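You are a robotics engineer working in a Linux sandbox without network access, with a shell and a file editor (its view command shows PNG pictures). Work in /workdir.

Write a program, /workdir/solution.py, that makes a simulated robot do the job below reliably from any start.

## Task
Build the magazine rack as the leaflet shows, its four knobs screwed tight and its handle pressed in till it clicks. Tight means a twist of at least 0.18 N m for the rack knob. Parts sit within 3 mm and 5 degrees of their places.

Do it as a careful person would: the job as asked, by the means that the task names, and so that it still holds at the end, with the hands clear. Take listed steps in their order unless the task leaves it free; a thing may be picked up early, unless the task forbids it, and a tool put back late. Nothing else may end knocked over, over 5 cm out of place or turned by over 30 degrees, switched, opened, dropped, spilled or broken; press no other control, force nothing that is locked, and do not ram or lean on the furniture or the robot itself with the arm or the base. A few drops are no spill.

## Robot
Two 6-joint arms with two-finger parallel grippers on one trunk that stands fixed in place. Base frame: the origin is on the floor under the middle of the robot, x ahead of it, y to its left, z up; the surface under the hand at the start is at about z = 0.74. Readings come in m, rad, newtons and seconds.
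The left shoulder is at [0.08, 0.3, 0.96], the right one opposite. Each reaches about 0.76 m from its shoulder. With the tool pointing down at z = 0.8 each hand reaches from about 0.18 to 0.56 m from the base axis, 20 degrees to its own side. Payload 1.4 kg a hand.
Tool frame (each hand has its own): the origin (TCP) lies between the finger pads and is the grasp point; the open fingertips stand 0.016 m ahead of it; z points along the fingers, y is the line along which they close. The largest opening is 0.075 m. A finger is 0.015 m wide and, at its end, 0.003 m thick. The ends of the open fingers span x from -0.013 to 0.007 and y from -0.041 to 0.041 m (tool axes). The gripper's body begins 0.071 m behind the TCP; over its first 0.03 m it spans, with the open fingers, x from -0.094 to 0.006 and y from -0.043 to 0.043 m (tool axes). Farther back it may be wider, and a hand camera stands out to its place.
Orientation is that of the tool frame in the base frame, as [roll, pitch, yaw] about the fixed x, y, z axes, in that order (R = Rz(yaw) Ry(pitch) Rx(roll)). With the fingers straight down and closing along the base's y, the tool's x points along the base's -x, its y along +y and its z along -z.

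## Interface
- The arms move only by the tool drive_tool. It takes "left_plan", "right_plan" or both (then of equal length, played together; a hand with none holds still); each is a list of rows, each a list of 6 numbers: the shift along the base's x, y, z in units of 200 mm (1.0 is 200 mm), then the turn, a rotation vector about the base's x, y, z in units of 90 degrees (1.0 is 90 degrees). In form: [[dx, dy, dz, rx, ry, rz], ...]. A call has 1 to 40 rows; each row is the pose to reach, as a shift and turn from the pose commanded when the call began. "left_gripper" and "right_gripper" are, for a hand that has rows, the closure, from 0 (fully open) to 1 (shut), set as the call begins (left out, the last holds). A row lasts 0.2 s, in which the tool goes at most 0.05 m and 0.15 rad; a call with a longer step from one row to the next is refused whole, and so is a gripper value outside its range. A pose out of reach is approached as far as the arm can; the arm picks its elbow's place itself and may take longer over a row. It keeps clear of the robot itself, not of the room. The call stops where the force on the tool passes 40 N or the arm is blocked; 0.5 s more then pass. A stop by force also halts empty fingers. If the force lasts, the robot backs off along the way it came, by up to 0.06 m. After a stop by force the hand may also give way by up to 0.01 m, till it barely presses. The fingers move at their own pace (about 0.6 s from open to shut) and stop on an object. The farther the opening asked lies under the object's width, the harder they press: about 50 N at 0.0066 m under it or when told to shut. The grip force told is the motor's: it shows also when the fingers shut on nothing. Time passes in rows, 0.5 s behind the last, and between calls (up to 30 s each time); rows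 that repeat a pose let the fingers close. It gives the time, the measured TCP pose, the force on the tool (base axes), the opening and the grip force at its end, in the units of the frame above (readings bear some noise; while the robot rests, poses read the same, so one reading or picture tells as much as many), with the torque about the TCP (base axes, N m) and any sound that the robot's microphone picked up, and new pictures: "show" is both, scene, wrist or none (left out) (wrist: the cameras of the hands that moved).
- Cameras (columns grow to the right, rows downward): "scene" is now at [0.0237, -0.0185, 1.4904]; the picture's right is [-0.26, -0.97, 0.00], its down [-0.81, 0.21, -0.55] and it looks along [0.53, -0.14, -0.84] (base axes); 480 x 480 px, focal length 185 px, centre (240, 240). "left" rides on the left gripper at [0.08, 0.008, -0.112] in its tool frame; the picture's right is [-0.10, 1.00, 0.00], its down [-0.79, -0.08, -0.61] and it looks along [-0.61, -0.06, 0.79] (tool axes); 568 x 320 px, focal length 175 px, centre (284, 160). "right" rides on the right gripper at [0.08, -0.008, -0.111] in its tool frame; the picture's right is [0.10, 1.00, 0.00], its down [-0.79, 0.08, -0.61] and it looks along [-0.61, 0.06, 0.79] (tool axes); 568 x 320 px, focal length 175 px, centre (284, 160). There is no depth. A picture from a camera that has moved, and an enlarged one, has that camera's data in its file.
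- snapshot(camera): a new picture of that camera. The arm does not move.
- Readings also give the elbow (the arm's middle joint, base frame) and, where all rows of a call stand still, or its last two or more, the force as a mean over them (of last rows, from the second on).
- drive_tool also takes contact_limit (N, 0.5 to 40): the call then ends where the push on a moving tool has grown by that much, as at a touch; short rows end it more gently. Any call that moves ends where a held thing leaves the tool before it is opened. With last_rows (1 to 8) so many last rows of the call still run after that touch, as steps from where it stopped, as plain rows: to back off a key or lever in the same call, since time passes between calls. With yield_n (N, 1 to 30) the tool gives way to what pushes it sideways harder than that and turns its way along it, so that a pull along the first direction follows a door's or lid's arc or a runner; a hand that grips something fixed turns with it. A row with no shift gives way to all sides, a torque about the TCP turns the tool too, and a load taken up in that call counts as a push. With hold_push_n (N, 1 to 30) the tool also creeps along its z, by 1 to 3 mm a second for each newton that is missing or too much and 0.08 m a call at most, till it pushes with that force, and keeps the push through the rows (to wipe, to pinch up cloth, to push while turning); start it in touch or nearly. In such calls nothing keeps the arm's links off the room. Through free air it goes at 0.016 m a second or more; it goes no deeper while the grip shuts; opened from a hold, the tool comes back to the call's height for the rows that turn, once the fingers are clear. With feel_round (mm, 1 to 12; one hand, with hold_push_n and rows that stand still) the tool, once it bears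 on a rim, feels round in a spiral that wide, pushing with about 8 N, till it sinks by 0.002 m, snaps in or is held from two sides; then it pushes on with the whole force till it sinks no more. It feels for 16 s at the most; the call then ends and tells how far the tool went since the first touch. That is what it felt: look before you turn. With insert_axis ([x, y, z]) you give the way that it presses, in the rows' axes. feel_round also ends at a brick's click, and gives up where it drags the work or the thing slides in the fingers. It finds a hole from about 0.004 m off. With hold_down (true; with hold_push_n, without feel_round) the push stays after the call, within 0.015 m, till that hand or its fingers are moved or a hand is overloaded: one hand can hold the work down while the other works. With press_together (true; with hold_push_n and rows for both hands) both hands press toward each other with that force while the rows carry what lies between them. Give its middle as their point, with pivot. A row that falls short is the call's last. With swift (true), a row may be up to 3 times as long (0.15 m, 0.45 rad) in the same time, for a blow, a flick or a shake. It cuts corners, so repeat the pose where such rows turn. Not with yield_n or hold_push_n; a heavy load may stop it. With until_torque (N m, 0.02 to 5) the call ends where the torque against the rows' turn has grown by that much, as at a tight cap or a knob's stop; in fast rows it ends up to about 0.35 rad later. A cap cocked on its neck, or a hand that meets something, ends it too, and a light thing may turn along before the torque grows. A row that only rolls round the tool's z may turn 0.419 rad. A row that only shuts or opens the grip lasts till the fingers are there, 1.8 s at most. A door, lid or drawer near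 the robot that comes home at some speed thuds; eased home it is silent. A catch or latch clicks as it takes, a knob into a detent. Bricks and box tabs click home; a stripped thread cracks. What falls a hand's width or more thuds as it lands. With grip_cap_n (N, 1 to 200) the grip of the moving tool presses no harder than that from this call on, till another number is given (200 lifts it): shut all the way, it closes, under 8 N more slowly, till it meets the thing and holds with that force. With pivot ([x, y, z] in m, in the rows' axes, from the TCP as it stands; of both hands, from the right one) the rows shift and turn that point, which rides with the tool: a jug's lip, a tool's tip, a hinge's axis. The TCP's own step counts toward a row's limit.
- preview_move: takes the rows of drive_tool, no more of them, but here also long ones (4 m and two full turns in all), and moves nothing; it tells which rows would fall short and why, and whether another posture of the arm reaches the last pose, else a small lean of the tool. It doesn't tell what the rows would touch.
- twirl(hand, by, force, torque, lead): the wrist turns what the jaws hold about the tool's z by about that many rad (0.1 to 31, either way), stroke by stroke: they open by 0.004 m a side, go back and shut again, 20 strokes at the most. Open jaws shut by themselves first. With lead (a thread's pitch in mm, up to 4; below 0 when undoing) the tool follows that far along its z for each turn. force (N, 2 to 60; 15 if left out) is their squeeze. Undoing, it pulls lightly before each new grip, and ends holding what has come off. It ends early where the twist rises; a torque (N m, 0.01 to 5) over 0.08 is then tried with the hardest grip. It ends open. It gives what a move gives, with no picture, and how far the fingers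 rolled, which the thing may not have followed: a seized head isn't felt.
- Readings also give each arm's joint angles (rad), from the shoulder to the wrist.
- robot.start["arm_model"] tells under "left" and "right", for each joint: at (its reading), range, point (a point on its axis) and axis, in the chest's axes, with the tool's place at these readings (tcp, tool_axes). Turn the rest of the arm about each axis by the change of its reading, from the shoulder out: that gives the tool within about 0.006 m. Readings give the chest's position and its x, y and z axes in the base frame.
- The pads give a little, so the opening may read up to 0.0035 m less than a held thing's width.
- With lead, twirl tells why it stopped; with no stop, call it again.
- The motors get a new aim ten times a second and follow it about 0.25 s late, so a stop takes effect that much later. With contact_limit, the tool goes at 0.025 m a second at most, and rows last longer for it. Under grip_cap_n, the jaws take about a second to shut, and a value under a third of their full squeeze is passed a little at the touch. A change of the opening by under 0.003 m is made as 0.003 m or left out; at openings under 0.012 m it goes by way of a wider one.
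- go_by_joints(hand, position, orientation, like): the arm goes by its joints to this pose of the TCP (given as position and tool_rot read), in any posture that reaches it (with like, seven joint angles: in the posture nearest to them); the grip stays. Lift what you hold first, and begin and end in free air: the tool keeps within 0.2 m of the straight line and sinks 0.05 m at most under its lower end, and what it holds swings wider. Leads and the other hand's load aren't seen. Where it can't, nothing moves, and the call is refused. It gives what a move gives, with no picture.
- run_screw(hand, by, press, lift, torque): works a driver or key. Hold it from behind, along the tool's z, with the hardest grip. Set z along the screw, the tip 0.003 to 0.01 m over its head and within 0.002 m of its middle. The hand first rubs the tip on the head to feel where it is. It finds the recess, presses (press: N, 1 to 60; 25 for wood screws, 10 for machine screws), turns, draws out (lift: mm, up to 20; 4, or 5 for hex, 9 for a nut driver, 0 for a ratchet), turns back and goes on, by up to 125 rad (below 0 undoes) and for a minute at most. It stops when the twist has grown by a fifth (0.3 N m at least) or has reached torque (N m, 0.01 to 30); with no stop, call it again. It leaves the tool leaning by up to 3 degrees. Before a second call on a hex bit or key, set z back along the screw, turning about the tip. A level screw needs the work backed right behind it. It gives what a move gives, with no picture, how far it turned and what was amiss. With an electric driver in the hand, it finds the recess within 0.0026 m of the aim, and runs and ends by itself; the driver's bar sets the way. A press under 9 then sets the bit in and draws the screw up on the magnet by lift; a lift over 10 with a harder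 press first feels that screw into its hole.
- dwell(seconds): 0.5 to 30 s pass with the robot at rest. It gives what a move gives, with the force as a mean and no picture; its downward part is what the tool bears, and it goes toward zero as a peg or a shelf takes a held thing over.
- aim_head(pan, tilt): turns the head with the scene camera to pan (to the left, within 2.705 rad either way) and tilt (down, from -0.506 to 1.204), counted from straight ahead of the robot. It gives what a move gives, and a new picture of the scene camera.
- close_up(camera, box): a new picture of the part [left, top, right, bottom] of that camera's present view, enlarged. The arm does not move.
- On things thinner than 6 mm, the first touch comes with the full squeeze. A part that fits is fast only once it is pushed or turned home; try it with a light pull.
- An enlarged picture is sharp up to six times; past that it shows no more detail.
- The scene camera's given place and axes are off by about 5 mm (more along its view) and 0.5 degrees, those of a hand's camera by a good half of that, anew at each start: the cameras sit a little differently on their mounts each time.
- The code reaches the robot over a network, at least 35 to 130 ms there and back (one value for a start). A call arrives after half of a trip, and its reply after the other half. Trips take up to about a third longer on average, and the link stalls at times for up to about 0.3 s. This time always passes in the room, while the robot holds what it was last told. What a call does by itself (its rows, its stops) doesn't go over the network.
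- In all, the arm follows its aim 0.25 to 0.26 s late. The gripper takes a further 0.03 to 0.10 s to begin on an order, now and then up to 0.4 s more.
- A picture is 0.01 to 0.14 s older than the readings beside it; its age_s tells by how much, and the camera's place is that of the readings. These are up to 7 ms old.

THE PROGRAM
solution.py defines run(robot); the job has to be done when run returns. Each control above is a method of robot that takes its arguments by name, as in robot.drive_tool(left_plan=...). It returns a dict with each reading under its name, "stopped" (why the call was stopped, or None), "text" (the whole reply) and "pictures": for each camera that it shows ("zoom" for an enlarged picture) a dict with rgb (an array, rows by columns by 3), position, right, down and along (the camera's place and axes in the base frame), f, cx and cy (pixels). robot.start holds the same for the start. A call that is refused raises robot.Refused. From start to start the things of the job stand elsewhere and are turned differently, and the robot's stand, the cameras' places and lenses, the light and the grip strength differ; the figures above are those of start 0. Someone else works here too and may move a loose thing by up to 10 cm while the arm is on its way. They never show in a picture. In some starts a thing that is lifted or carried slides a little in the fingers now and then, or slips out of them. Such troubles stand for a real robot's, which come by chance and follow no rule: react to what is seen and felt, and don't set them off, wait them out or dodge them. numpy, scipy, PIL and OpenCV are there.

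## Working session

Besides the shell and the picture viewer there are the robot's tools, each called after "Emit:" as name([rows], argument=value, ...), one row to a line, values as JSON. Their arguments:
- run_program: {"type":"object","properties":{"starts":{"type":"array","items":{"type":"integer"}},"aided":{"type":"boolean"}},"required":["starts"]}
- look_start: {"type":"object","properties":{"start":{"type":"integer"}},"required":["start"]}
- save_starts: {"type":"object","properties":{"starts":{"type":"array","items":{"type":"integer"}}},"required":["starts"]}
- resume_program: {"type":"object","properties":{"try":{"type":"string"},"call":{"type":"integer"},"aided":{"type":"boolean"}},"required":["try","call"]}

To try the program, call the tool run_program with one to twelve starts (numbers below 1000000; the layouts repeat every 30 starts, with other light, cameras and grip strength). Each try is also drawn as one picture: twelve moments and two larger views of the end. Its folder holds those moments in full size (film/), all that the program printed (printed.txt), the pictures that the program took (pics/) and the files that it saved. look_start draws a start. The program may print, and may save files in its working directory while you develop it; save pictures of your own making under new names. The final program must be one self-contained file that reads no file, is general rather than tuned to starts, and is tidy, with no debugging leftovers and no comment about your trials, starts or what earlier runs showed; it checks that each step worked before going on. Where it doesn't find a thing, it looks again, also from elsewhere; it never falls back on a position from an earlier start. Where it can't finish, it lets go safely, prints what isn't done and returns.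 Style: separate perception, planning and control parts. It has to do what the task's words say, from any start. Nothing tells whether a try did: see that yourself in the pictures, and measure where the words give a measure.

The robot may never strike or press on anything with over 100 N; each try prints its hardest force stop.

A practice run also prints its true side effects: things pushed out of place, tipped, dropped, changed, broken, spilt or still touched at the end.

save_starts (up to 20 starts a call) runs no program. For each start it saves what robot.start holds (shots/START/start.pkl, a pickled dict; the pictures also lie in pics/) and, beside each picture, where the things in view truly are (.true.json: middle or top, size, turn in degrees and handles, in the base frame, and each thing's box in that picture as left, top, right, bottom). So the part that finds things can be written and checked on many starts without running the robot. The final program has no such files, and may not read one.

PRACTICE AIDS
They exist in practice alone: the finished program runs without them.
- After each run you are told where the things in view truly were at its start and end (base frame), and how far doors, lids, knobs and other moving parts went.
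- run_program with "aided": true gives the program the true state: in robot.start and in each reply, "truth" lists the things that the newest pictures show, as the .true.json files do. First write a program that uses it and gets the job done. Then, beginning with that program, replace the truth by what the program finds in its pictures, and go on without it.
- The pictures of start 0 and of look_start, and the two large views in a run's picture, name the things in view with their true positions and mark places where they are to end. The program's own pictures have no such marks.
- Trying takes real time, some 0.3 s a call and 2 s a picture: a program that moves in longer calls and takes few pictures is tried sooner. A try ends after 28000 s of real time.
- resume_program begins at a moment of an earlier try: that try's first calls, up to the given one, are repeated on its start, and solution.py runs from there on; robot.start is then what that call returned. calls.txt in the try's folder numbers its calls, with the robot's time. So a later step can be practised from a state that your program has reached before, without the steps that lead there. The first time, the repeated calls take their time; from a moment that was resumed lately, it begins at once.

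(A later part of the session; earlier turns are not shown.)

```bash
cd /workdir && cat src/p3_map.py
```

```text
def footprint(pose, size, margin=0.0):
    return apply(pose, np.array([(1, 1, 0), (-1, 1, 0), (-1, -1, 0), (1, -1, 0)]) * (np.array(size) / 2 + margin))


class TopView:
    """Scene pictures laid out on a level plane, each cell marked by its colour."""

    CELL = 2 * MM
    CORNER = np.array([0.16, -0.84])
    CELLS = (480, 840)

    def __init__(self, views, height):
        self.eye, self.z = views[0].camera.place, TABLE_Z + height
        self.places = self.CORNER + np.stack(np.meshgrid(*map(np.arange, self.CELLS), indexing="ij"), -1) * self.CELL
        points = np.dstack([self.places, np.full(self.CELLS, self.z)])
        features, inset = np.tile(COLOURS[UNKNOWN], (*self.CELLS, 1)), np.zeros(self.CELLS)
        for view in views:
            pixels = view.project(points)[0]
            inside = np.minimum(pixels, view.size - 1 - pixels).min(-1)
            better = inside > inset
            features[better], inset[better] = view.features(pick(view.rgb, pixels))[better], inside[better]
        red, blue, bright = (features / COLOUR_SCALE).transpose(2, 0, 1)
        self.green = (abs(red) < 0.08) & (abs(blue) < 0.11)
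        self.brass = (blue < -0.27) & (red > 0.1)
        self.wood = (red > 0.22) & (red - blue > 0.17) & ~self.brass
        self.blue = (red < 0.105) & (blue - red > 0.1)
        self.white = (red > 0.08) & (abs(red - blue + 0.02) < 0.1) & (bright > -0.1)

    def blobs(self, mask, thinnest):
        """The places of each connected patch, largest first."""
        disc = cv2.getStructuringElement(cv2.MORPH_ELLIPSE, (int(thinnest / self.CELL) | 1,) * 2)
        count, numbers = cv2.connectedComponents(cv2.morphologyEx(mask.astype(np.uint8), cv2.MORPH_OPEN, disc))
        return sorted((self.places[numbers == k] for k in range(1, count)), key=len, reverse=True)

    def hidden_by(self, corner_sets, margin=0.0):
        """The cells that lie behind convex sets of points, as seen from the camera."""
        mask = np.zeros(self.CELLS, np.uint8)
        for corners in corner_sets:
            rays = corners - self.eye
            flat = self.eye[:2] + rays[:, :2] * (self.z - self.eye[2]) / np.minimum(rays[:, 2:], -0.05)
            cells = ((flat - self.CORNER) / self.CELL).round().astype(np.int32)
            cv2.fillConvexPoly(mask, cv2.convexHull(np.ascontiguousarray(cells[:, ::-1])), 1)
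        return cv2.dilate(mask, np.ones((2 * int(margin / self.CELL) + 1,) * 2)) > 0

    def explained_by(self, bodies, margin=3 * MM):
        return self.hidden_by([apply(b.pose, solid.corners) for b in bodies for solid in b.shape.solids], margin)

    def rectangles(self, mask, size, count):
        """The poses at which a rectangle covers most of the mask, best first."""
        half = int(np.hypot(*size[:2]) / 2 / self.CELL) + 8
        x, y = np.mgrid[-half:half + 1, -half:half + 1] * self.CELL
        best, yaws = np.zeros(self.CELLS, np.float32), np.zeros(self.CELLS)
        for yaw in np.arange(-90, 90, 2 if size[0] > size[1] else 180) * DEG:
            beyond = np.maximum(abs(x * np.cos(yaw) + y * np.sin(yaw)) - size[0] / 2,
                                abs(y * np.cos(yaw) - x * np.sin(yaw)) - size[1] / 2) - 2 * MM
            kernel = np.where(beyond < 0, 1.0, -0.4 * (beyond < 8 * MM)) / (beyond < 0).sum()
            score = cv2.filter2D(mask.astype(np.float32), -1, kernel.astype(np.float32), borderType=cv2.BORDER_CONSTANT)
            yaws[score > best] = yaw
            best = np.maximum(best, score)
        poses = []
        while len(poses) < count and best.max() > 0.12:
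            cell = np.unravel_index(best.argmax(), self.CELLS)
            poses.append(on_table(*self.places[cell], yaws[cell]))
            best[self.hidden_by([footprint(poses[-1], size, 8 * MM) + UP * (self.z - TABLE_Z)])] = 0
        return poses


def find_table(top):
    """The pose and shape of the green table top, or None."""
    patches = [blob for blob in top.blobs(top.green, 14 * MM) if len(blob) > 500]
    if not patches:
        return None
    (x, y), (length, width), angle = cv2.minAreaRect((np.vstack(patches) / MM).astype(np.float32))
    size = (length * MM, width * MM, 0.0)
    cloth = block((-size[0] / 2, -size[1] / 2, -MM), (size[0] / 2, size[1] / 2, 0), GREEN)
    return on_table(x * MM, y * MM, angle * DEG), Shape([cloth], size=size)


def find_leaflet(top, table):
    """The pose and shape of the leaflet, a card that leans back from the middle of its foot, or None."""
    patches = top.blobs(top.white & top.hidden_by([footprint(table.pose, table.shape.size, -0.02)]), 6 * MM)
    patches = [patch for patch in patches if len(patch) > 1500 and patch[:, 0].mean() > table.place[0]]
    if not patches:
        return None
    paper = np.vstack(patches)

    def in_frame(yaw):
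        return paper @ turn(z=yaw)[:2, :2]

    yaw = min(np.arange(-30, 30) * DEG, key=lambda a: np.ptp(np.percentile(in_frame(a)[:, 0], (0.2, 8))))
    flat = in_frame(yaw)
    foot = flat[flat[:, 0] < np.percentile(flat[:, 0], 0.2) + 0.03]
    half, back, height = np.ptp(foot[:, 1]) / 2, 0.135, 0.265
    corners = [(x + t, y, z) for x, z in ((0, 0), (back, height)) for y in (-half, half) for t in (0, 3 * MM)]
    beads = [beads_along((0.012, y, 0), (back + 0.012, y, height), 0.015)[::2] for y in np.linspace(-half, half, 20)]
    pose = turn(z=yaw) @ shift(foot[:, 0].min(), foot[:, 1].min() + half, TABLE_Z)
    return pose, Shape([Solid(corners, UNKNOWN)], beads)


class Calibration:
    """Kalman filter for how far a tool truly lies from its reading.

    The state has the joints' zero errors, a shift of the whole arm, a shift and a turn
    of the tool, and the joints' play, which is forgotten as they move.
    """

    LASTING = np.r_[np.array([1.0, 1.0, 1.0, 1.5, 1.5, 2.0]) * DEG, [5 * MM] * 3, [4 * MM] * 3, [1.5 * DEG] * 3]
    PLAY = np.array([0.25, 0.25, 0.25, 0.5, 0.5, 0.5]) * DEG
    MEMORY = 0.5

    def __init__(self, kinematics):
        self.kinematics = kinematics
        self.state = np.zeros(21)
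        self.covariance = np.diag(np.r_[self.LASTING, self.PLAY] ** 2)
        self.joints = None

    def _model(self, pose):
        jacobian = self.kinematics.jacobian(self.kinematics.joints(pose))
        return np.hstack([jacobian, np.vstack([pose[:3, :3].T, np.zeros((3, 3))]), np.eye(6), jacobian])

    def true_pose(self, reading):
        return reading @ from_twist(self._model(reading) @ self.state)

    def reading_for(self, pose):
        reading = pose
        for _ in range(2):
            reading = pose @ inverse(from_twist(self._model(reading) @ self.state))
        return reading

    def spread(self, reading):
        """The doubt about the tool's pose, grown by the way it has come since the last look."""
        joints = self.kinematics.joints(reading)
        way = np.inf if self.joints is None else norm(joints - self.joints) + 0.1
        kept = np.r_[np.ones(15), np.full(6, np.exp(-way / self.MEMORY))]
        self.joints = joints
        self.state = self.state * kept
        self.covariance = self.covariance * np.outer(kept, kept) + np.diag(np.r_[np.zeros(15), self.PLAY ** 2] * (1 - kept ** 2))
        model = self._model(reading)
        return np.linalg.cholesky(model @ self.covariance @ model.T + 1e-10 * np.eye(6))

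    def learn(self, reading, twist, covariance):
        """Takes over a fit that started from the present estimate and its spread."""
        model = self._model(reading)
        before = model @ self.covariance @ model.T + 1e-10 * np.eye(6)
        gain = self.covariance @ model.T @ np.linalg.inv(before)
        self.state = self.state + gain @ twist
        self.covariance = self.covariance - gain @ (before - covariance) @ gain.T


class Eyes:
    """Takes the pictures and keeps the world up to date with them."""

    HEAD_TILT = 1.05
    MAX_ZOOM = 6
    GOOD_SHARE = 0.55

    def __init__(self, robot, world):
        self.robot, self.world = robot, world
        self.scene = Body("scene")
        self.frames = {}
        self.mounts = {}
        self.calibrations = {side: Calibration(hand.kinematics) for side, hand in world.hands.items()}

    def open(self, readings):
        """Turns the head to the table and notes each camera's whole view and place."""
        picture = self.robot.aim_head(pan=0.0, tilt=self.HEAD_TILT)["pictures"]["scene"]
        self.scene.local = camera_pose(picture)
        self.frames["scene"] = View(picture, self.scene)
        for side, hand in self.world.hands.items():
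            picture = self.robot.start["pictures"][side]
            hand.camera.local = self.mounts[side] = inverse(readings[side]) @ camera_pose(picture)
            self.frames[side] = View(picture, hand.camera)

    def _picture(self, camera, points):
        """A picture of one camera, enlarged as far as it still shows the points."""
        frame = self.frames[camera.name]
        if points is not None:
            pixels = frame.project(points)[0].clip(0, frame.size)
            share = max((np.ptp(pixels, axis=0) / frame.size).max() + 0.03, 1 / self.MAX_ZOOM)
            if share < 0.9:
                size = np.ceil(frame.size * share)
                corner = np.clip((pixels.min(0) + pixels.max(0) - size) / 2, 0, frame.size - size).round()
                box = [int(v) for v in (*corner, *(corner + size))]
                return self.robot.close_up(camera=camera.name, box=box)["pictures"]["zoom"]
        return self.robot.snapshot(camera=camera.name)["pictures"][camera.name]

    def view(self, camera, points=None):
        return View(self._picture(camera, points), camera)

    def extent(self, body):
        return np.vstack([apply(b.pose, solid.corners) for b in self.world.things(body) for solid in b.shape.solids])

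    def fit(self, views, freedoms, bodies=None):
        return Fit(views, bodies or self.world.things(), self.world.scenery(), freedoms)

    # ---- The whole table

    def survey(self):
        """Checks that each loose thing is where it was, and seeks those that are not."""
        world = self.world
        views = [self.view(self.scene, footprint(on_table(0.55, y), (0.7, 0.66, 0))) for y in (0.32, -0.36)]
        if not world.known(world.table):
            self._find_furniture(TopView(views, 0))
        loose = [body for body in world.things() if body.parent is None]
        if loose:
            fit = self.fit(views, {body: sliding(body, 1.5 * MM, 0.5 * DEG) for body in loose})
            fit.undo()
            for body in loose:
                found, expected = fit.counts(world.things(body))
                if found < self.GOOD_SHARE * expected and not self.locate(body, 6 * MM, 3 * DEG):
                    world.missing.append(body)
        top = TopView(views, 0.012) if world.missing else None
        for body in [body for body in world.kit if body in world.missing]:
            self._seek(body, top)

    def _find_furniture(self, top):
        for body, find in ((self.world.table, find_table), (self.world.leaflet, lambda t: find_leaflet(t, self.world.table))):
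            found = find(top)
            if found is None:
                break
            body.local, body.shape = found
            if body in self.world.missing:
                self.world.missing.remove(body)
        if not self.world.known(self.world.table):
            raise Trouble("the table is not to be seen")

    def _seek(self, body, top):
        world = self.world
        colour = {TRAY: top.blue, STAND: top.blue, KNOB: top.brass}.get(body.shape, top.wood)
        others = world.things() + [world.leaflet] * world.known(world.leaflet)
        mask = colour & top.hidden_by([footprint(world.table.pose, world.table.shape.size, -4 * MM)])
        for pose in top.rectangles(mask & ~top.explained_by(others), body.shape.size, 3):
            body.put(pose)
            world.missing.remove(body)
            if self.locate(body, 6 * MM, 2.5 * DEG):
                return
            world.missing.append(body)

    def locate(self, body, shifts=2 * MM, turns=1 * DEG):
        """Places one loose thing exactly, in an enlarged scene picture; tells whether it is there."""
        fit = self.fit([self.view(self.scene, self.extent(body))], {body: sliding(body, shifts, turns)},
                       self.world.things(body))
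        if fit.share() < 0.45:
            fit.undo()
        return fit.share() >= 0.45

    def level_scene_camera(self):
        """Corrects the scene camera's height and lean by the things that stand on the table."""
        world = self.world
        loose = [body for body in world.things() if body.parent is None]
        groups = ([world.base], [world.tray], [world.stand], world.rails, world.knobs)
        views = [self.view(self.scene, np.vstack([self.extent(b) for b in group if b in loose]))
                 for group in groups if set(group) & set(loose)]
        leaning = carried_over(freedom((0, 0, 8 * MM), (0.6 * DEG, 0.6 * DEG, 0)), shift(*-world.base.place) @ self.scene.pose)
        self.fit(views, {self.scene: leaning, **{body: sliding(body, 3 * MM, 1 * DEG) for body in loose}})

    # ---- The hands

    def measure_mount(self, hand):
        """Finds where a hand's camera sits from the look of its own open fingers."""
        tips = apply(hand.tool.pose, [(x, y, z) for x, z in ((0.01, 0.03), (-0.02, -0.03)) for y in (-0.06, 0.06)])
        fit = Fit([self.view(hand.camera, tips)], hand.fingers, hand.bodies(), {hand.camera: freedom(3 * MM, 0.3 * DEG)})
        if fit.share() < self.GOOD_SHARE:
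            fit.undo()
        return fit.share() >= self.GOOD_SHARE

    def look(self, hand, freedoms=None, scene=(), detail=None):
        """Finds a hand's true pose in its camera's picture, along with other free frames.

        Each set of points in scene adds an enlarged scene picture, detail one of the hand's camera.
        """
        calibration = self.calibrations[hand.side]
        views = [self.view(self.scene, points) for points in scene]
        if detail is not None:
            views.append(self.view(hand.camera, detail))
        picture = self._picture(hand.camera, None)
        views.append(View(picture, hand.camera))
        reading = camera_pose(picture) @ inverse(self.mounts[hand.side])
        spread = calibration.spread(reading)
        hand.set(calibration.true_pose(reading), hand.opening)
        fit = self.fit(views, {hand.tool: spread, **(freedoms or {})})
        standing = [body for body in self.world.things() if not body.rides_on(hand.tool)]
        if fit.share(standing, views[-1]) < 0.4:
            fit.undo()
            raise Trouble(f"the {hand.side} hand's camera does not show what it should")
        calibration.learn(reading, *fit.result(hand.tool))
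        return fit
```

```bash
cd /workdir && cat src/p4_plan.py; cat dev.py; cat exp/lib0.py; cat py; cat ed.py; cat mont.py
```

```text
# =============================================================================
# PLANNING
# =============================================================================

JOINT_MARGIN = 0.09
FINGER_SOLIDS = finger_shape(1).solids
FINGER_CORNERS = np.vstack([solid.corners for solid in FINGER_SOLIDS])
HAND_CORNERS = np.array([corner for low, high in HAND_BLOCKS for corner in itertools.product(*zip(low, high))])


def box_distance(points, low, high):
    beyond = np.maximum(low - points, points - high)
    return norm(np.maximum(beyond, 0)) + np.minimum(beyond.max(-1), 0)


def gap_between(beads, others):
    low, high = beads[:, :3].min(0), beads[:, :3].max(0)
    others = others[box_distance(others[:, :3], low, high) < 0.1]
    return (cdist(beads[:, :3], others[:, :3]) - beads[:, 3:] - others[:, 3]).min(initial=0.05)


def hand_gap(pose, opening, beads):
    """The least distance from a hand to the beads, up to 0.05 m."""
    local = apply(inverse(pose), beads[:, :3])
    near = box_distance(local, np.array([-0.1, -0.065, -0.2]), np.array([0.11, 0.065, 0.02])) < 0.05 + beads[:, 3]
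    local, radii = local[near], beads[near, 3]
    gaps = box_distance(local[:, None], HAND_BLOCKS[:, 0], HAND_BLOCKS[:, 1]).min(1)
    folded = np.c_[local[:, 0], abs(local[:, 1]) - opening / 2, local[:, 2], np.ones(len(local))]
    for solid in FINGER_SOLIDS:
        gaps = np.minimum(gaps, (folded @ solid.planes.T).max(1))
    return (gaps - radii).min(initial=0.05)


def arm_gap(hand, pose, opening, beads, load=None):
    """The least distance from an arm, its hand and its load (beads in the tool frame) to the beads."""
    _, fore, link, _ = hand.kinematics.links(hand.kinematics.joints(pose))
    limbs = np.vstack([apply(fore, np.outer(np.linspace(0, Kinematics.FORE, 9), UP)),
                       apply(link, [(x, 0, z) for x in (0, -0.05) for z in (0.035, Kinematics.LINK)])])
    gap = min(hand_gap(pose, opening, beads), gap_between(np.c_[limbs, np.full(len(limbs), 0.04)], beads),
              apply(pose, HAND_CORNERS)[:, 2].min() - TABLE_Z)
    if load is not None:
        gap = min(gap, gap_between(np.c_[apply(pose, load[:, :3]), load[:, 3]], beads))
    return gap


def line(start, end, pitch=0.015):
    """Poses along the straight way from one pose to another, without the first."""
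    twist = difference(start, end)
    count = int(max(norm(twist[:3]), 0.2 * norm(twist[3:])) / pitch) + 1
    return [displaced(start, twist * (k + 1) / count) for k in range(count)]


def raised(pose, height):
    return shift(z=height) @ pose


def in_reach(hand, *poses):
    return all(hand.kinematics.margin(pose) > JOINT_MARGIN for pose in poses)


def leaned_into_reach(hand, pose):
    """The pose, leaning away from the shoulder no more than is needed to reach it, or None."""
    heading = hand.kinematics.heading_to(pose[:3, 3])
    for lean in np.arange(0, 66, 5) * DEG:
        leaning = displaced(pose, np.r_[0, 0, 0, lean * np.sin(heading), -lean * np.cos(heading), 0])
        if in_reach(hand, leaning):
            return leaning
    return None


def plan_route(hand, goal, beads, opening):
    """Poses that lead a hand and its load to the goal, round or over the beads."""
    kinematics, start = hand.kinematics, hand.tool.pose
    load = None if hand.load is None else hand.load.beads(hand.load.local)
    ends = np.array([kinematics.joints(start), kinematics.joints(goal)])
    lows = np.vstack([(0, 0, FINGERTIP)] + ([] if load is None else [load[:, :3]]))

    def gap(pose):
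        return min(arm_gap(hand, pose, opening, beads, load), apply(pose, lows)[:, 2].min() - TABLE_Z)

    stops = []
    for end in (start, goal):
        inward = unit((kinematics.foot - end[:3, 3]) * (1, 1, 0))
        stops += [shift(*(inward * back + UP * up)) @ end for back in (0, 0.06, 0.14)
                  for up in (0, 0.03, 0.07, 0.12, 0.17, 0.23, 0.3) if back + up > 0 and end[2, 3] + up < 1.22]
    stops = [leaned_into_reach(hand, stop) for stop in stops]
    nodes = np.vstack([ends] + [kinematics.joints(stop) for stop in stops if stop is not None and gap(stop) > 0])
    weights = np.array([0.45, 0.45, 0.35, 0.25, 0.2, 0.15])
    end_gaps, end_places = np.array([gap(start), gap(goal)]), np.array([start[:3, 3], goal[:3, 3]])

    def leg(a, b):
        count = int(norm((nodes[b] - nodes[a]) * weights) / 0.015) + 1
        return [kinematics.links(joints)[3] for joints in np.linspace(nodes[a], nodes[b], count + 1)[1:]]

    def toll(poses):
        """The price of passing close to things; near the ends the hand may be as close as it is there."""
        total = 0.0
        for pose in poses:
            away = norm((end_places - pose[:3, 3]) * (1, 1, 0.2))
            room = gap(pose)
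            if room < min(10 * MM, (end_gaps - 3 * MM + 0.1 * away).min()):
                return np.inf
            total += 2 * max(0.03 - room, 0)
        return total

    costs = cdist(nodes * weights, nodes * weights) + 0.02
    checked = np.zeros(costs.shape, bool)
    while True:
        distances, before = dijkstra(costs, indices=0, return_predecessors=True)
        if np.isinf(distances[1]):
            raise Trouble(f"the {hand.side} hand has no clear way")
        chain = [1]
        while chain[0] != 0:
            chain.insert(0, before[chain[0]])
        pairs = list(zip(chain, chain[1:]))
        if all(checked[pair] for pair in pairs):
            return [pose for pair in pairs for pose in leg(*pair)][:-1] + [goal]
        for a, b in pairs:
            if not checked[a, b]:
                costs[a, b] = costs[b, a] = costs[a, b] + toll(leg(a, b))
                checked[a, b] = checked[b, a] = True


def rest_pose(hand):
    """Drawn back and turned aside, out of the scene camera's view of the table."""
    heading = np.sign(hand.kinematics.foot[1]) * 55 * DEG
    return tool_pose(hand.kinematics.foot + (0.25 * np.cos(heading), 0.25 * np.sin(heading), 0.08), heading, 20 * DEG)


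def merit(hand, pose, opening, beads, rise):
    """How good a pose is to come down to from some height: minus infinity if it is out of reach or blocked."""
    margin = min(hand.kinematics.margin(pose), hand.kinematics.margin(raised(pose, rise)))
    if margin < JOINT_MARGIN:
        return -np.inf
    gap = min(arm_gap(hand, raised(pose, height), opening, beads) for height in (0, rise / 2, rise))
    if gap < 3 * MM:
        return -np.inf
    joints = hand.kinematics.joints(pose)
    return min(gap, 18 * MM) / (6 * MM) + min(margin, 0.22) / 0.1 - 0.3 * abs(joints[5]) - 0.3 * abs(joints[4])


def best_heading(hand, place, tilt, opening, beads, rise, spans=range(-90, 91, 15)):
    """The merit and the tool pose for an upright round thing, which may be held from any side."""
    ahead = hand.kinematics.heading_to(place)
    poses = [tool_pose(place, ahead + span * DEG, tilt) for span in spans]
    return max(((merit(hand, pose, opening, beads, rise), pose) for pose in poses), key=lambda option: option[0])


def best_of(options, complaint):
    """The rest of the option whose first item, its merit, is greatest."""
    options = [option for option in options if option[0] > -np.inf]
    if not options:
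        raise Trouble(complaint)
    return max(options, key=lambda option: option[0])[1:]


# ---- The base

def base_gap(world, pose, beads):
    """The room round the base at a pose, on the table and beside the beads."""
    half = np.array(BASE_SIZE[:2]) / 2
    beside = (box_distance(apply(inverse(pose), beads[:, :3])[:, :2], -half, half) - beads[:, 3]).min()
    top = np.array(world.table.shape.size[:2]) / 2
    corners = apply(inverse(world.table.pose), footprint(pose, BASE_SIZE))[:, :2]
    return min(beside, 4 * (4 * MM - box_distance(corners, -top, top).max()))


def plan_base_way(world):
    """Poses that slide the base to where both hands can work over it from straight above."""
    beads = world.obstacles(but=world.things(world.base) + world.knobs)
    beads = beads[beads[:, 2] < TABLE_Z + 0.05]
    places = [(x, y, yaw * DEG) for x in np.arange(0.33, 0.5, 0.006) for y in np.arange(-0.12, 0.121, 0.008)
              for yaw in range(78, 103, 4)]

    def cost(x, y, yaw):
        gap = base_gap(world, on_table(x, y, yaw), beads)
        return (((x - 0.33) / 0.05) ** 2 + (y / 0.05) ** 2 + ((yaw - np.pi / 2) / (8 * DEG)) ** 2
                + (max(0.035 - gap, 0) / 0.012) ** 2 + 1000 * max(0.01 - gap, 0))

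    goal = np.array(min(places, key=lambda place: cost(*place)))
    start = np.r_[world.base.place[:2], yaw_of(world.base.pose)]
    goal[2] = start[2] + wrap(goal[2] - start[2], np.pi)

    def way(via):
        stops = [on_table(*place) for place in (start, via, goal)]
        return line(stops[0], stops[1], 0.012) + line(stops[1], stops[2], 0.012)

    def way_cost(poses):
        return 0.1 * len(poses) + sum((max(0.02 - base_gap(world, pose, beads), 0) / 0.01) ** 2 for pose in poses)

    vias = [(x, (start[1] + goal[1]) / 2 + aside, yaw) for x in np.linspace(start[0], goal[0], 5)
            for aside in np.arange(-0.06, 0.061, 0.015) for yaw in np.linspace(start[2], goal[2], 5)]
    return min(map(way, vias), key=way_cost)


POST_GRIP_HEIGHT, POST_OPENING, POST_RISE = 0.118, 0.040, 0.07


def plan_drag(world, way):
    """A grip for each hand on a post, one at either end of the base, and how many poses of the way they can go."""
    base, ranges = world.base, {}
    beads = world.obstacles(but=world.things(base))
    for (side, hand), post in itertools.product(world.hands.items(), POSTS):
        place = apply(base.pose, (*post, POST_GRIP_HEIGHT))
        others = np.vstack([b.beads() for b in world.things(base)])
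        others = np.vstack([beads, others[norm(others[:, :2] - place[:2]) > 0.012]])
        options = [(0, -np.inf, None)]
        for tilt, span in itertools.product(range(15, 60, 10), range(-75, 76, 15)):
            pose = tool_pose(place, hand.kinematics.heading_to(place) + span * DEG, tilt * DEG)
            worth = merit(hand, pose, POST_OPENING, others, 0.02)
            if worth > -np.inf:
                grip = inverse(base.pose) @ pose
                poses = [step @ grip for step in way]
                count = len(list(itertools.takewhile(
                    lambda p: in_reach(hand, p) and hand_gap(p, POST_OPENING, beads) > 8 * MM, poses)))
                options.append((count, worth - tilt / 40, grip))
        ranges[side, post] = options
    plans = []
    for left, right in itertools.product(POSTS, POSTS):
        count = min(max(option[0] for option in ranges[key]) for key in (("left", left), ("right", right)))
        apart = apply(base.pose, (*left, 0)) - apply(base.pose, (*right, 0))
        ends_apart = apply(way[-1], (*left, 0)) - apply(way[-1], (*right, 0))
        if left[0] != right[0] and count and apart[1] > -0.03 and ends_apart[1] > 0:
            best = {side: max((o for o in ranges[side, post] if o[0] >= count), key=lambda o: o[1])
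                    for side, post in (("left", left), ("right", right))}
            plans.append((10 * count + sum(o[1] for o in best.values()), {s: o[2] for s, o in best.items()}, count))
    return best_of(plans, "the posts of the base are out of reach")


# ---- The knobs

KNOB_GRIP_HEIGHT, KNOB_OPENING, KNOB_RISE = 0.020, 0.042, 0.05


def knob_grip(hand, foot, tilt, beads, spans=range(-90, 91, 15)):
    """The merit and the tool pose for a knob that stands at foot."""
    height = KNOB_GRIP_HEIGHT - 0.006 * np.sin(tilt) ** 2
    worth, pose = best_heading(hand, np.add(foot, UP * height), tilt, KNOB_OPENING, beads, KNOB_RISE, spans)
    return worth, pose @ shift(x=0.008 * np.sin(tilt))


def finished_rack_beads(pose):
    rails = [Body("rail", RAIL, pose @ shift(0, y, POST_TOP)).beads() for y in (-ROW_Y, ROW_Y)]
    knobs = [Body("knob", KNOB, pose @ shift(x, y, POST_TOP + RAIL_SIZE[2])).beads() for x, y in POSTS]
    return np.vstack([Body("base", BASE, pose).beads()] + rails + knobs)


def distance_from_way(places, way):
    half = np.array(BASE_SIZE[:2]) / 2
    return np.min([box_distance(apply(inverse(pose), places)[..., :2], -half, half) for pose in way], 0)


def knobs_in_the_way(world, way):
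    """The knobs that the base would push, or that no hand could take from above once the rack stands."""
    def stays(knob):
        beads = np.vstack([world.obstacles(but=[knob, world.base] + world.spindles + world.rails),
                           finished_rack_beads(way[-1])])
        return (distance_from_way(knob.place, way) > min(0.026, distance_from_way(knob.place, [world.base.pose]) - MM)
                and any(knob_grip(hand, knob.place, 0, beads)[0] > 1.5 for hand in world.hands.values()))

    return [knob for knob in world.knobs if world.known(knob) and knob.parent is None and not stays(knob)]


def plan_knob_move(world, knob, way):
    """The hand, and its poses to take a knob and to set it down at a free spot beside the base's way."""
    now = world.obstacles(but=[knob])
    later = np.vstack([world.obstacles(but=[knob, world.base] + world.spindles + world.rails),
                       finished_rack_beads(way[-1])])
    spots = np.array([(x, y, TABLE_Z) for x in np.arange(0.25, 0.6, 0.015) for y in np.arange(-0.6, 0.6, 0.015)])
    top, low = np.array(world.table.shape.size[:2]) / 2, now[now[:, 2] < TABLE_Z + 0.05]
    room = np.min([(cdist(spots[:, :2], low[:, :2]) - low[:, 3]).min(1), distance_from_way(spots, way),
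                   -box_distance(apply(inverse(world.table.pose), spots)[:, :2], -top, top)], 0)
    options = []
    for hand in world.hands.values():
        foot = hand.kinematics.foot
        crowd = sum(other.place[1] * foot[1] > 0 for other in world.knobs
                    if other is not knob and distance_from_way(other.place, way) > 0.026)
        appeal = 60 * np.minimum(room, 0.055) - norm(spots - knob.place) - 2 * abs(norm((spots - foot)[:, :2]) - 0.33)
        appeal[room < 0.032] = -np.inf
        for tilt in np.array([0, 12, 25, 35, 42]) * DEG:
            worth, take = knob_grip(hand, knob.place, tilt, now)
            if worth == -np.inf:
                continue
            for k in np.argsort(-appeal)[:24:2]:
                worth_there, leave = knob_grip(hand, spots[k], tilt, now, range(-90, 91, 30))
                worth_later = knob_grip(hand, spots[k], 0, later, range(-90, 91, 30))[0]
                total = min(worth, worth_there, worth_later) + appeal[k] - 2 * tilt - 2.0 * (crowd >= 2)
                options.append((total, hand, take, leave))
            if worth > 3.5 and any(option[0] > -np.inf and option[1] is hand for option in options):
                break
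    return best_of(options, "a knob cannot be moved out of the way")


# ---- The spindles

SPINDLE_GRIP_HEIGHT, SPINDLE_OPENING = 0.112, 0.028
SPINDLE_FLOOR = 0.008


def plan_spindle(world, hand, seat):
    """The spindle that is best to take, and the tool poses to take it and to seat it."""
    place = apply(world.base.pose, (*seat, SPINDLE_FLOOR + SPINDLE_GRIP_HEIGHT))
    waiting = [s for s in world.spindles if s.parent is world.tray and world.known(s)]
    waiting.sort(key=lambda spindle: norm(spindle.place - world.base.place))
    beads, options = world.obstacles(hand), []
    for tilt in np.arange(10, 41, 5) * DEG:
        worth_there, leave = best_heading(hand, place, tilt, SPINDLE_OPENING, beads, 0.05, range(-45, 46, 15))
        for rank, spindle in enumerate(waiting[:3] if worth_there > -np.inf else []):
            worth, take = best_heading(hand, apply(spindle.pose, UP * SPINDLE_GRIP_HEIGHT), tilt, SPINDLE_OPENING,
                                       world.obstacles(hand, [spindle]), 0.06, range(-45, 46, 15))
            options.append((worth + worth_there - 4 * tilt - 0.5 * rank, spindle, take, leave))
    return best_of(options, "no spindle can be brought to its hole")


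# ---- The rails and the handle

def plan_crosswise(world, hand, body, seat, height, opening, rise):
    """Tool poses to take a long part across its middle and to hold it at its seat, either way round."""
    beads, options = world.obstacles(hand, [body]), []
    for tilt, near, far in itertools.product(np.arange(0, 56, 5) * DEG, (0, np.pi), (0, np.pi)):
        grip = tool_pose(UP * height, near, tilt)
        take, leave = body.pose @ grip, seat @ turn(z=far) @ grip
        if in_reach(hand, take, leave):
            worth = merit(hand, take, opening, beads, rise) + merit(hand, leave, opening, beads, rise)
            options.append((worth - 3 * tilt, take, seat @ turn(z=far)))
    return best_of(options, f"the {body.name} cannot be brought to its place")


import glob, pickle, sys, time, os
import numpy as np
np.set_printoptions(suppress=True,precision=4,linewidth=170)
for _f in sorted(glob.glob('/workdir/src/p*.py')): exec(compile(open(_f).read(),_f,'exec'))
def overlay(fit,scale=2):
    ims=[]
    for v in fit.views:
        im=cv2.resize(v.rgb.clip(0,255).astype(np.uint8),None,fx=scale,fy=scale,interpolation=cv2.INTER_CUBIC)
        for o in fit.outlines:
            if o.view is v:
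                for p,m in zip(v.project(o.points())[0],o.matched):
                    cv2.circle(im,tuple(int(x) for x in (((p+.5)*scale-.5)*16).round()),16,(0,255,255) if m else (255,0,0),-1,cv2.LINE_AA,4)
        ims.append(im)
    return ims
def show(ims,out='pics/m1.png',cols=2,scale=1.):
    from mont import mont; from PIL import Image
    mont([Image.fromarray(i) for i in ims],out,cols,scale)
def tw(x): return np.r_[x[:3]*1000,np.degrees(x[3:])].round(2)
import numpy as np, pickle, time, os
from scipy.spatial.transform import Rotation as Ro
R0=np.diag([-1.,1,-1])
def rot(v): return Ro.from_rotvec(v).as_matrix()
def rv(R): return Ro.from_matrix(R).as_rotvec()
def tool(az,tilt,roll=0): return rot([0,0,np.radians(az)])@rot([0,-np.radians(tilt),0])@R0@rot([0,0,np.radians(roll)])
LOG=[]
class Bot:
    def __init__(s,robot): s.r=robot; s.last=robot.start
    def call(s,name,**k):
        t=time.time()
        r=getattr(s.r,name)(**k)
        if 'left_position' in r: s.last=r
        LOG.append((name,k,r,time.time()-t))
        if r.get('stopped'): print('  stopped:',r['stopped'])
        return r
    def pose(s,h): return np.array(s.last[h+'_position']),Ro.from_euler('xyz',s.last[h+'_tool_rot']).as_matrix()
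    def rel(s,h,d,w=(0,0,0),step=.04,n=None,hold=0,grip=None,**k):
        d=np.array(d,float);w=np.array(w,float)
        n=n or int(max(1,np.ceil(np.linalg.norm(d)/step),np.ceil(np.linalg.norm(w)/.12)))
        rows=[list(d*(i+1)/n/.2)+list(w*(i+1)/n/(np.pi/2)) for i in range(n)]
        rows+=[rows[-1]]*hold
        k[h+'_plan']=[[float(x) for x in r] for r in rows]
        if grip is not None: k[h+'_gripper']=float(grip)
        return s.call('drive_tool',**k)
    def go(s,h,p,R,**k):
        p0,Rc=s.pose(h)
        return s.rel(h,np.array(p)-p0,rv(R@Rc.T),**k)
    def err(s,h,p,R):
        p0,Rc=s.pose(h); return ((p0-p)*1000).round(1),np.degrees(rv(Rc@R.T)).round(2)
def save(): pickle.dump(LOG,open('log.pkl','wb'))
#!/bin/bash
PYTHONPATH=/workdir:$PYTHONPATH OMP_NUM_THREADS=1 OPENBLAS_NUM_THREADS=1 exec python3 "$@"
def sub(path,old,new,count=1):
    path='/workdir/src/'+path if '/' not in path else path
    s=open(path).read()
    assert s.count(old)>=1 and (count==0 or s.count(old)==count),(path,s.count(old),old[:70])
    open(path,'w').write(s.replace(old,new))
def between(path,a,b,new):
    path='/workdir/src/'+path if '/' not in path else path
    s=open(path).read(); assert s.count(a)==1,(s.count(a),a); i=s.index(a); j=s.index(b,i+len(a)) if b else len(s)
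    open(path,'w').write(s[:i]+new+s[j:])
import sys
from PIL import Image
def mont(files, out, cols=2, scale=1.0):
    ims=[Image.open(f).convert('RGB') if isinstance(f,str) else f for f in files]
    ims=[i.resize((int(i.width*scale),int(i.height*scale)),Image.LANCZOS) for i in ims]
    w=max(i.width for i in ims); h=max(i.height for i in ims)
    rows=(len(ims)+cols-1)//cols
    M=Image.new('RGB',(w*cols,h*rows))
    for k,i in enumerate(ims): M.paste(i,((k%cols)*w,(k//cols)*h))
    M.save(out)
if __name__=='__main__':
    mont(sys.argv[4:], sys.argv[1], int(sys.argv[2]), float(sys.argv[3]))
```

View /workdir/start0/pics/000_scene.png

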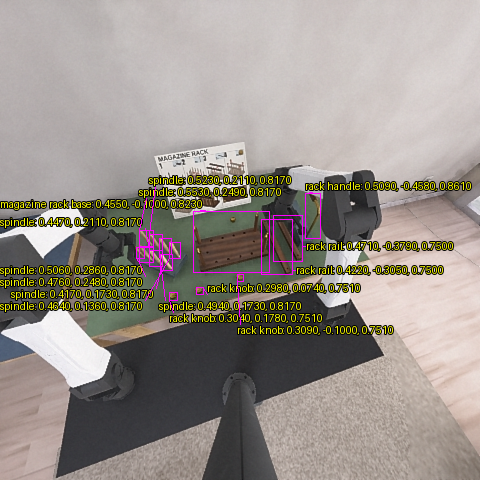

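```bash
cd /workdir && ls pics runs/002_start0 runs/002_start0/pics runs/005_start4 runs/005_start4/pics && cat exp/a8.py && cat layouts.py && cat lay.py && cat exp/e3.py
```

```text
pics:
lay.png
m1.png
m2.png

runs/002_start0:
calls.txt
film
film.png
pics
printed.txt
solution.py

runs/002_start0/pics:
000_left.json
000_left.png
000_right.json
000_right.png
000_scene.json
000_scene.png
001_zoom.json
001_zoom.png
002_zoom.json
002_zoom.png
003_zoom.json
003_zoom.png
004_zoom.json
004_zoom.png
005_zoom.json
005_zoom.png
006_zoom.json
006_zoom.png
007_zoom.json
007_zoom.png
008_zoom.json
008_zoom.png

runs/005_start4:
calls.txt
film
film.png
log.pkl
pics
printed.txt
solution.py

runs/005_start4/pics:
000_left.json
000_left.png
000_right.json
000_right.png
000_scene.json
000_scene.png
001_scene.json
001_scene.png
002_zoom.json
002_zoom.png
003_zoom.json
003_zoom.png
012_zoom.json
012_zoom.png
013_zoom.json
013_zoom.png
014_zoom.json
014_zoom.png
015_zoom.json
015_zoom.png
016_zoom.json
016_zoom.png
018_zoom.json
018_zoom.png
021_left.json
021_left.png
022_zoom.json
022_zoom.png
025_left.json
025_left.png
030_right.json
030_right.png
031_zoom.json
031_zoom.png
033_right.json
033_right.png
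from layouts import *
ims=[]
for s in range(20):
    W=make(s);im=draw(W);t=time.time();way=plan_base_way(W);g=way[-1]
    out=f'{s} goal {g[:2,3].round(3)} {yaw_of(g)/DEG:.0f} n={len(way)} '
    try:
        for k in knobs_in_the_way(W,way):
            h,a,b=plan_knob_move(W,k,way);k.put(b@inverse(a)@k.pose);out+=f'{h.side[0]}{180-lean_of(a)/DEG:.0f} '
        for p in way: poly(im,footprint(p,BASE_SIZE),(200,200,255))
        while way:
            gr,n=plan_drag(W,way);out+=f'| drag {n} '+' '.join(f'{180-lean_of(x)/DEG:.0f}' for x in gr.values());W.base.put(way[n-1]);way=way[n:]
        draw(W,im,(255,0,0))
        if yaw_of(W.base.pose)<0: W.base.put(W.base.pose@turn(z=np.pi))
        out+=' sp';L,Rh=W.hands['left'],W.hands['right']
        for seat in sorted(SPINDLE_HOLES,key=lambda p:(p[1],p[0])):
            sp,a,b=plan_spindle(W,L,seat);sp.put(W.base.pose@shift(*seat,SPINDLE_FLOOR),W.base);out+=f' {180-lean_of(a)/DEG:.0f}'
        out+=' rail'
        for r,y in zip(W.rails,(-ROW_Y,ROW_Y)):
            a,seat=plan_crosswise(W,Rh,r,W.base.pose@shift(0,y,POST_TOP),.019,.038,.05);r.put(seat,W.base);out+=f' {180-lean_of(a)/DEG:.0f}'
        a,seat=plan_crosswise(W,Rh,W.handle,W.base.pose@shift(0,0,.006),GRIP_HEIGHT,.045,.055);out+=f' handle {180-lean_of(a)/DEG:.0f}'
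        out+=' studs '+str([round(max(h.kinematics.margin(tool_pose(apply(W.base.pose,(*p,.19)),h.kinematics.heading_to(apply(W.base.pose,(*p,.19))),0)) for h in W.hands.values()).item(),2) for p in POSTS])
    except Trouble as e: out+=' !!'+str(e)
    print(out,round(time.time()-t));cv2.putText(im,str(s),(5,20),0,.6,(0,0,0));ims.append(im)
show(ims,cols=4)
from dev import *
from lay import things
def make(s):
    W=World({h:Hand(h,[.06,y,.96]) for h,y in(('left',.3),('right',-.3))});T=things(s)
    for h in W.hands.values(): h.camera.local=shift(.08,0,-.11);h.set(rest_pose(h),.04)
    P=lambda t:on_table(*t['centre'][:2],t['yaw']*DEG);G=lambda n:[t for t in T if t['name']==n]
    W.base.put(P(G('magazine rack base')[0]));W.stand.put(P(G('rack handle')[0]))
    for b,t in zip(W.rails+W.knobs,G('rack rail')+G('rack knob')): b.put(P(t))
    sp=G('spindle');R=turn(z=sp[0]['yaw']*DEG);X=apply(inverse(R),[t['centre'] for t in sp]);c=apply(R,(X.min(0)+X.max(0))/2);W.tray.put(on_table(*c[:2],sp[0]['yaw']*DEG))
    p=pickle.load(open(f'shots/{s}/start.pkl','rb'))['pictures']['scene'];top=TopView([View(p,Body('s',pose=camera_pose(p)))],0)
    W.table.local,W.table.shape=find_table(top);W.leaflet.local,W.leaflet.shape=find_leaflet(top,W.table);W.missing=[]
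    return W
def draw(W,im=None,col=None):
    if im is None: im=np.full((300,480,3),255,np.uint8)
    for b in W.things()+[W.table]:
        poly(im,footprint(b.pose,b.shape.size),col or (0,0,0))
    poly(im,apply(W.leaflet.pose,W.leaflet.shape.solids[0].corners[[0,2,6,4]]),(150,150,150))
    return im
def poly(im,X,col): cv2.polylines(im,[np.c_[240-X[:,1]*350,360-X[:,0]*350].astype(np.int32)],True,col,1)
import json, numpy as np, pickle
import cv2
def things(s):
    out=[]
    for c in ('scene','left','right'):
        for t in json.load(open(f'shots/{s}/pics/000_{c}.true.json'))['things']:
            if not any(o['name']==t['name'] and o['centre']==t['centre'] for o in out): out.append(t)
    return out
if __name__=='__main__':
  ims=[]
  for s in range(20):
    T=things(s)
    st=pickle.load(open(f'shots/{s}/start.pkl','rb'))
    print(s, st['chest position'], st['head pan, tilt'], st['left_position'], st['right_position'], st['pictures']['scene']['f'], st['pictures']['left']['f'])
    for n in ('magazine rack base','rack rail','rack handle','rack knob'):
        print('   ',n,[(t['centre'],t['yaw']) if n!='rack knob' else t['centre'][:2] for t in T if t['name']==n], set(tuple(t['size']) for t in T if t['name']==n))
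    sp=[t for t in T if t['name']=='spindle']
    print('    sp',len(sp),np.mean([t['centre'] for t in sp],0).round(3),sp[0]['yaw'],sp[0]['size'], [t['name'] for t in T if t['name'] not in('magazine rack base','rack rail','rack handle','rack knob','spindle')])
    im=np.full((260,480,3),255,np.uint8)
    def P(x,y): return (int(240-y*380),int(330-x*380))
    for t in T:
        c=np.array(t['centre'][:2]);a=np.radians(t['yaw']);R=np.array([[np.cos(a),-np.sin(a)],[np.sin(a),np.cos(a)]])
        pts=[P(*(c+R@(np.array(t['size'][:2])*k/2))) for k in np.array([[1,1],[1,-1],[-1,-1],[-1,1]])]
        col={'magazine rack base':(0,0,128),'rack rail':(0,128,0),'rack handle':(255,0,0),'rack knob':(0,160,220),'spindle':(0,0,0)}.get(t['name'],(255,0,255))
        cv2.polylines(im,[np.array(pts)],True,col,1)
    for y in (.3,-.3): cv2.circle(im,P(.06,y),int(.55*380),(200,200,200),1)
    cv2.putText(im,str(s),(5,20),0,.6,(0,0,0)); cv2.rectangle(im,(0,0),(479,259),(0,0,0))
    ims.append(im)
  cv2.imwrite('pics/lay.png',np.vstack([np.hstack(ims[i:i+4]) for i in range(0,20,4)]))
def run(robot):
    b=Bot(robot); LOG.append(('start',{},robot.start,0))
    r=b.call('aim_head',pan=0.,tilt=1.05); S=r['pictures']['scene']
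    def zoom(X,size=80):
        d=np.array(X)-S['position'];z=d@S['along'];u=S['cx']+S['f']*(d@S['right'])/z;v=S['cy']+S['f']*(d@S['down'])/z
        size=int(size)
        b.call('close_up',camera='scene',box=[int(u-size/2),int(v-size/2),int(u-size/2)+size,int(v-size/2)+size])
    for y in (.3,-.3): zoom([.5,y,.74],S['f']*.9)
    b.rel('right',[0,0,0],grip=.6,hold=2)
    b.rel('right',[0,.02,.04]);b.rel('right',[-.02,.02,.05]);b.rel('left',[0,0,.07])
    b.go('right',[.25,-.27,1.03],tool(5,15),grip=0)
    for h,sg in (('left',1),('right',-1)):
        r=b.go(h,[.2,.48*sg,1.03],tool(50*sg,10))
    for y in (.3,-.3): zoom([.5,y,.74],S['f']*.9)
    T=robot.start['truth'];c=lambda n:np.mean([t['centre'] for t in T if t['name']==n],0)
    for n in ('magazine rack base','spindle','rack rail','rack handle'): zoom(c(n),S['f']*.45)
    for h,sg in (('left',1),('right',-1)):
        b.go(h,[.25,.27*sg,1.03],tool(-5*sg,15))
        b.go(h,[.33,.1*sg,.96],tool(-30*sg,0))
        b.call('snapshot',camera=h)
        b.call('close_up',camera=h,box=[184,112,384,225])
        b.go(h,[.42,.05*sg,.95],tool(-40*sg,15))
        b.call('snapshot',camera=h)
        if sg>0:
            b.go(h,[.25,.27*sg,1.03],tool(-5*sg,15))
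    save()
```

```bash
cd /workdir && cat runs/002_start0/calls.txt | head -20; ./py mont.py pics/m1.png 4 0.5 runs/002_start0/pics/00[1-8]_zoom.png
```

```text
1 0.1 s close_up
2 0.1 s close_up
3 0.2 s close_up
4 0.2 s close_up
5 0.3 s close_up
6 0.3 s close_up
7 0.4 s close_up
8 0.5 s close_up
```

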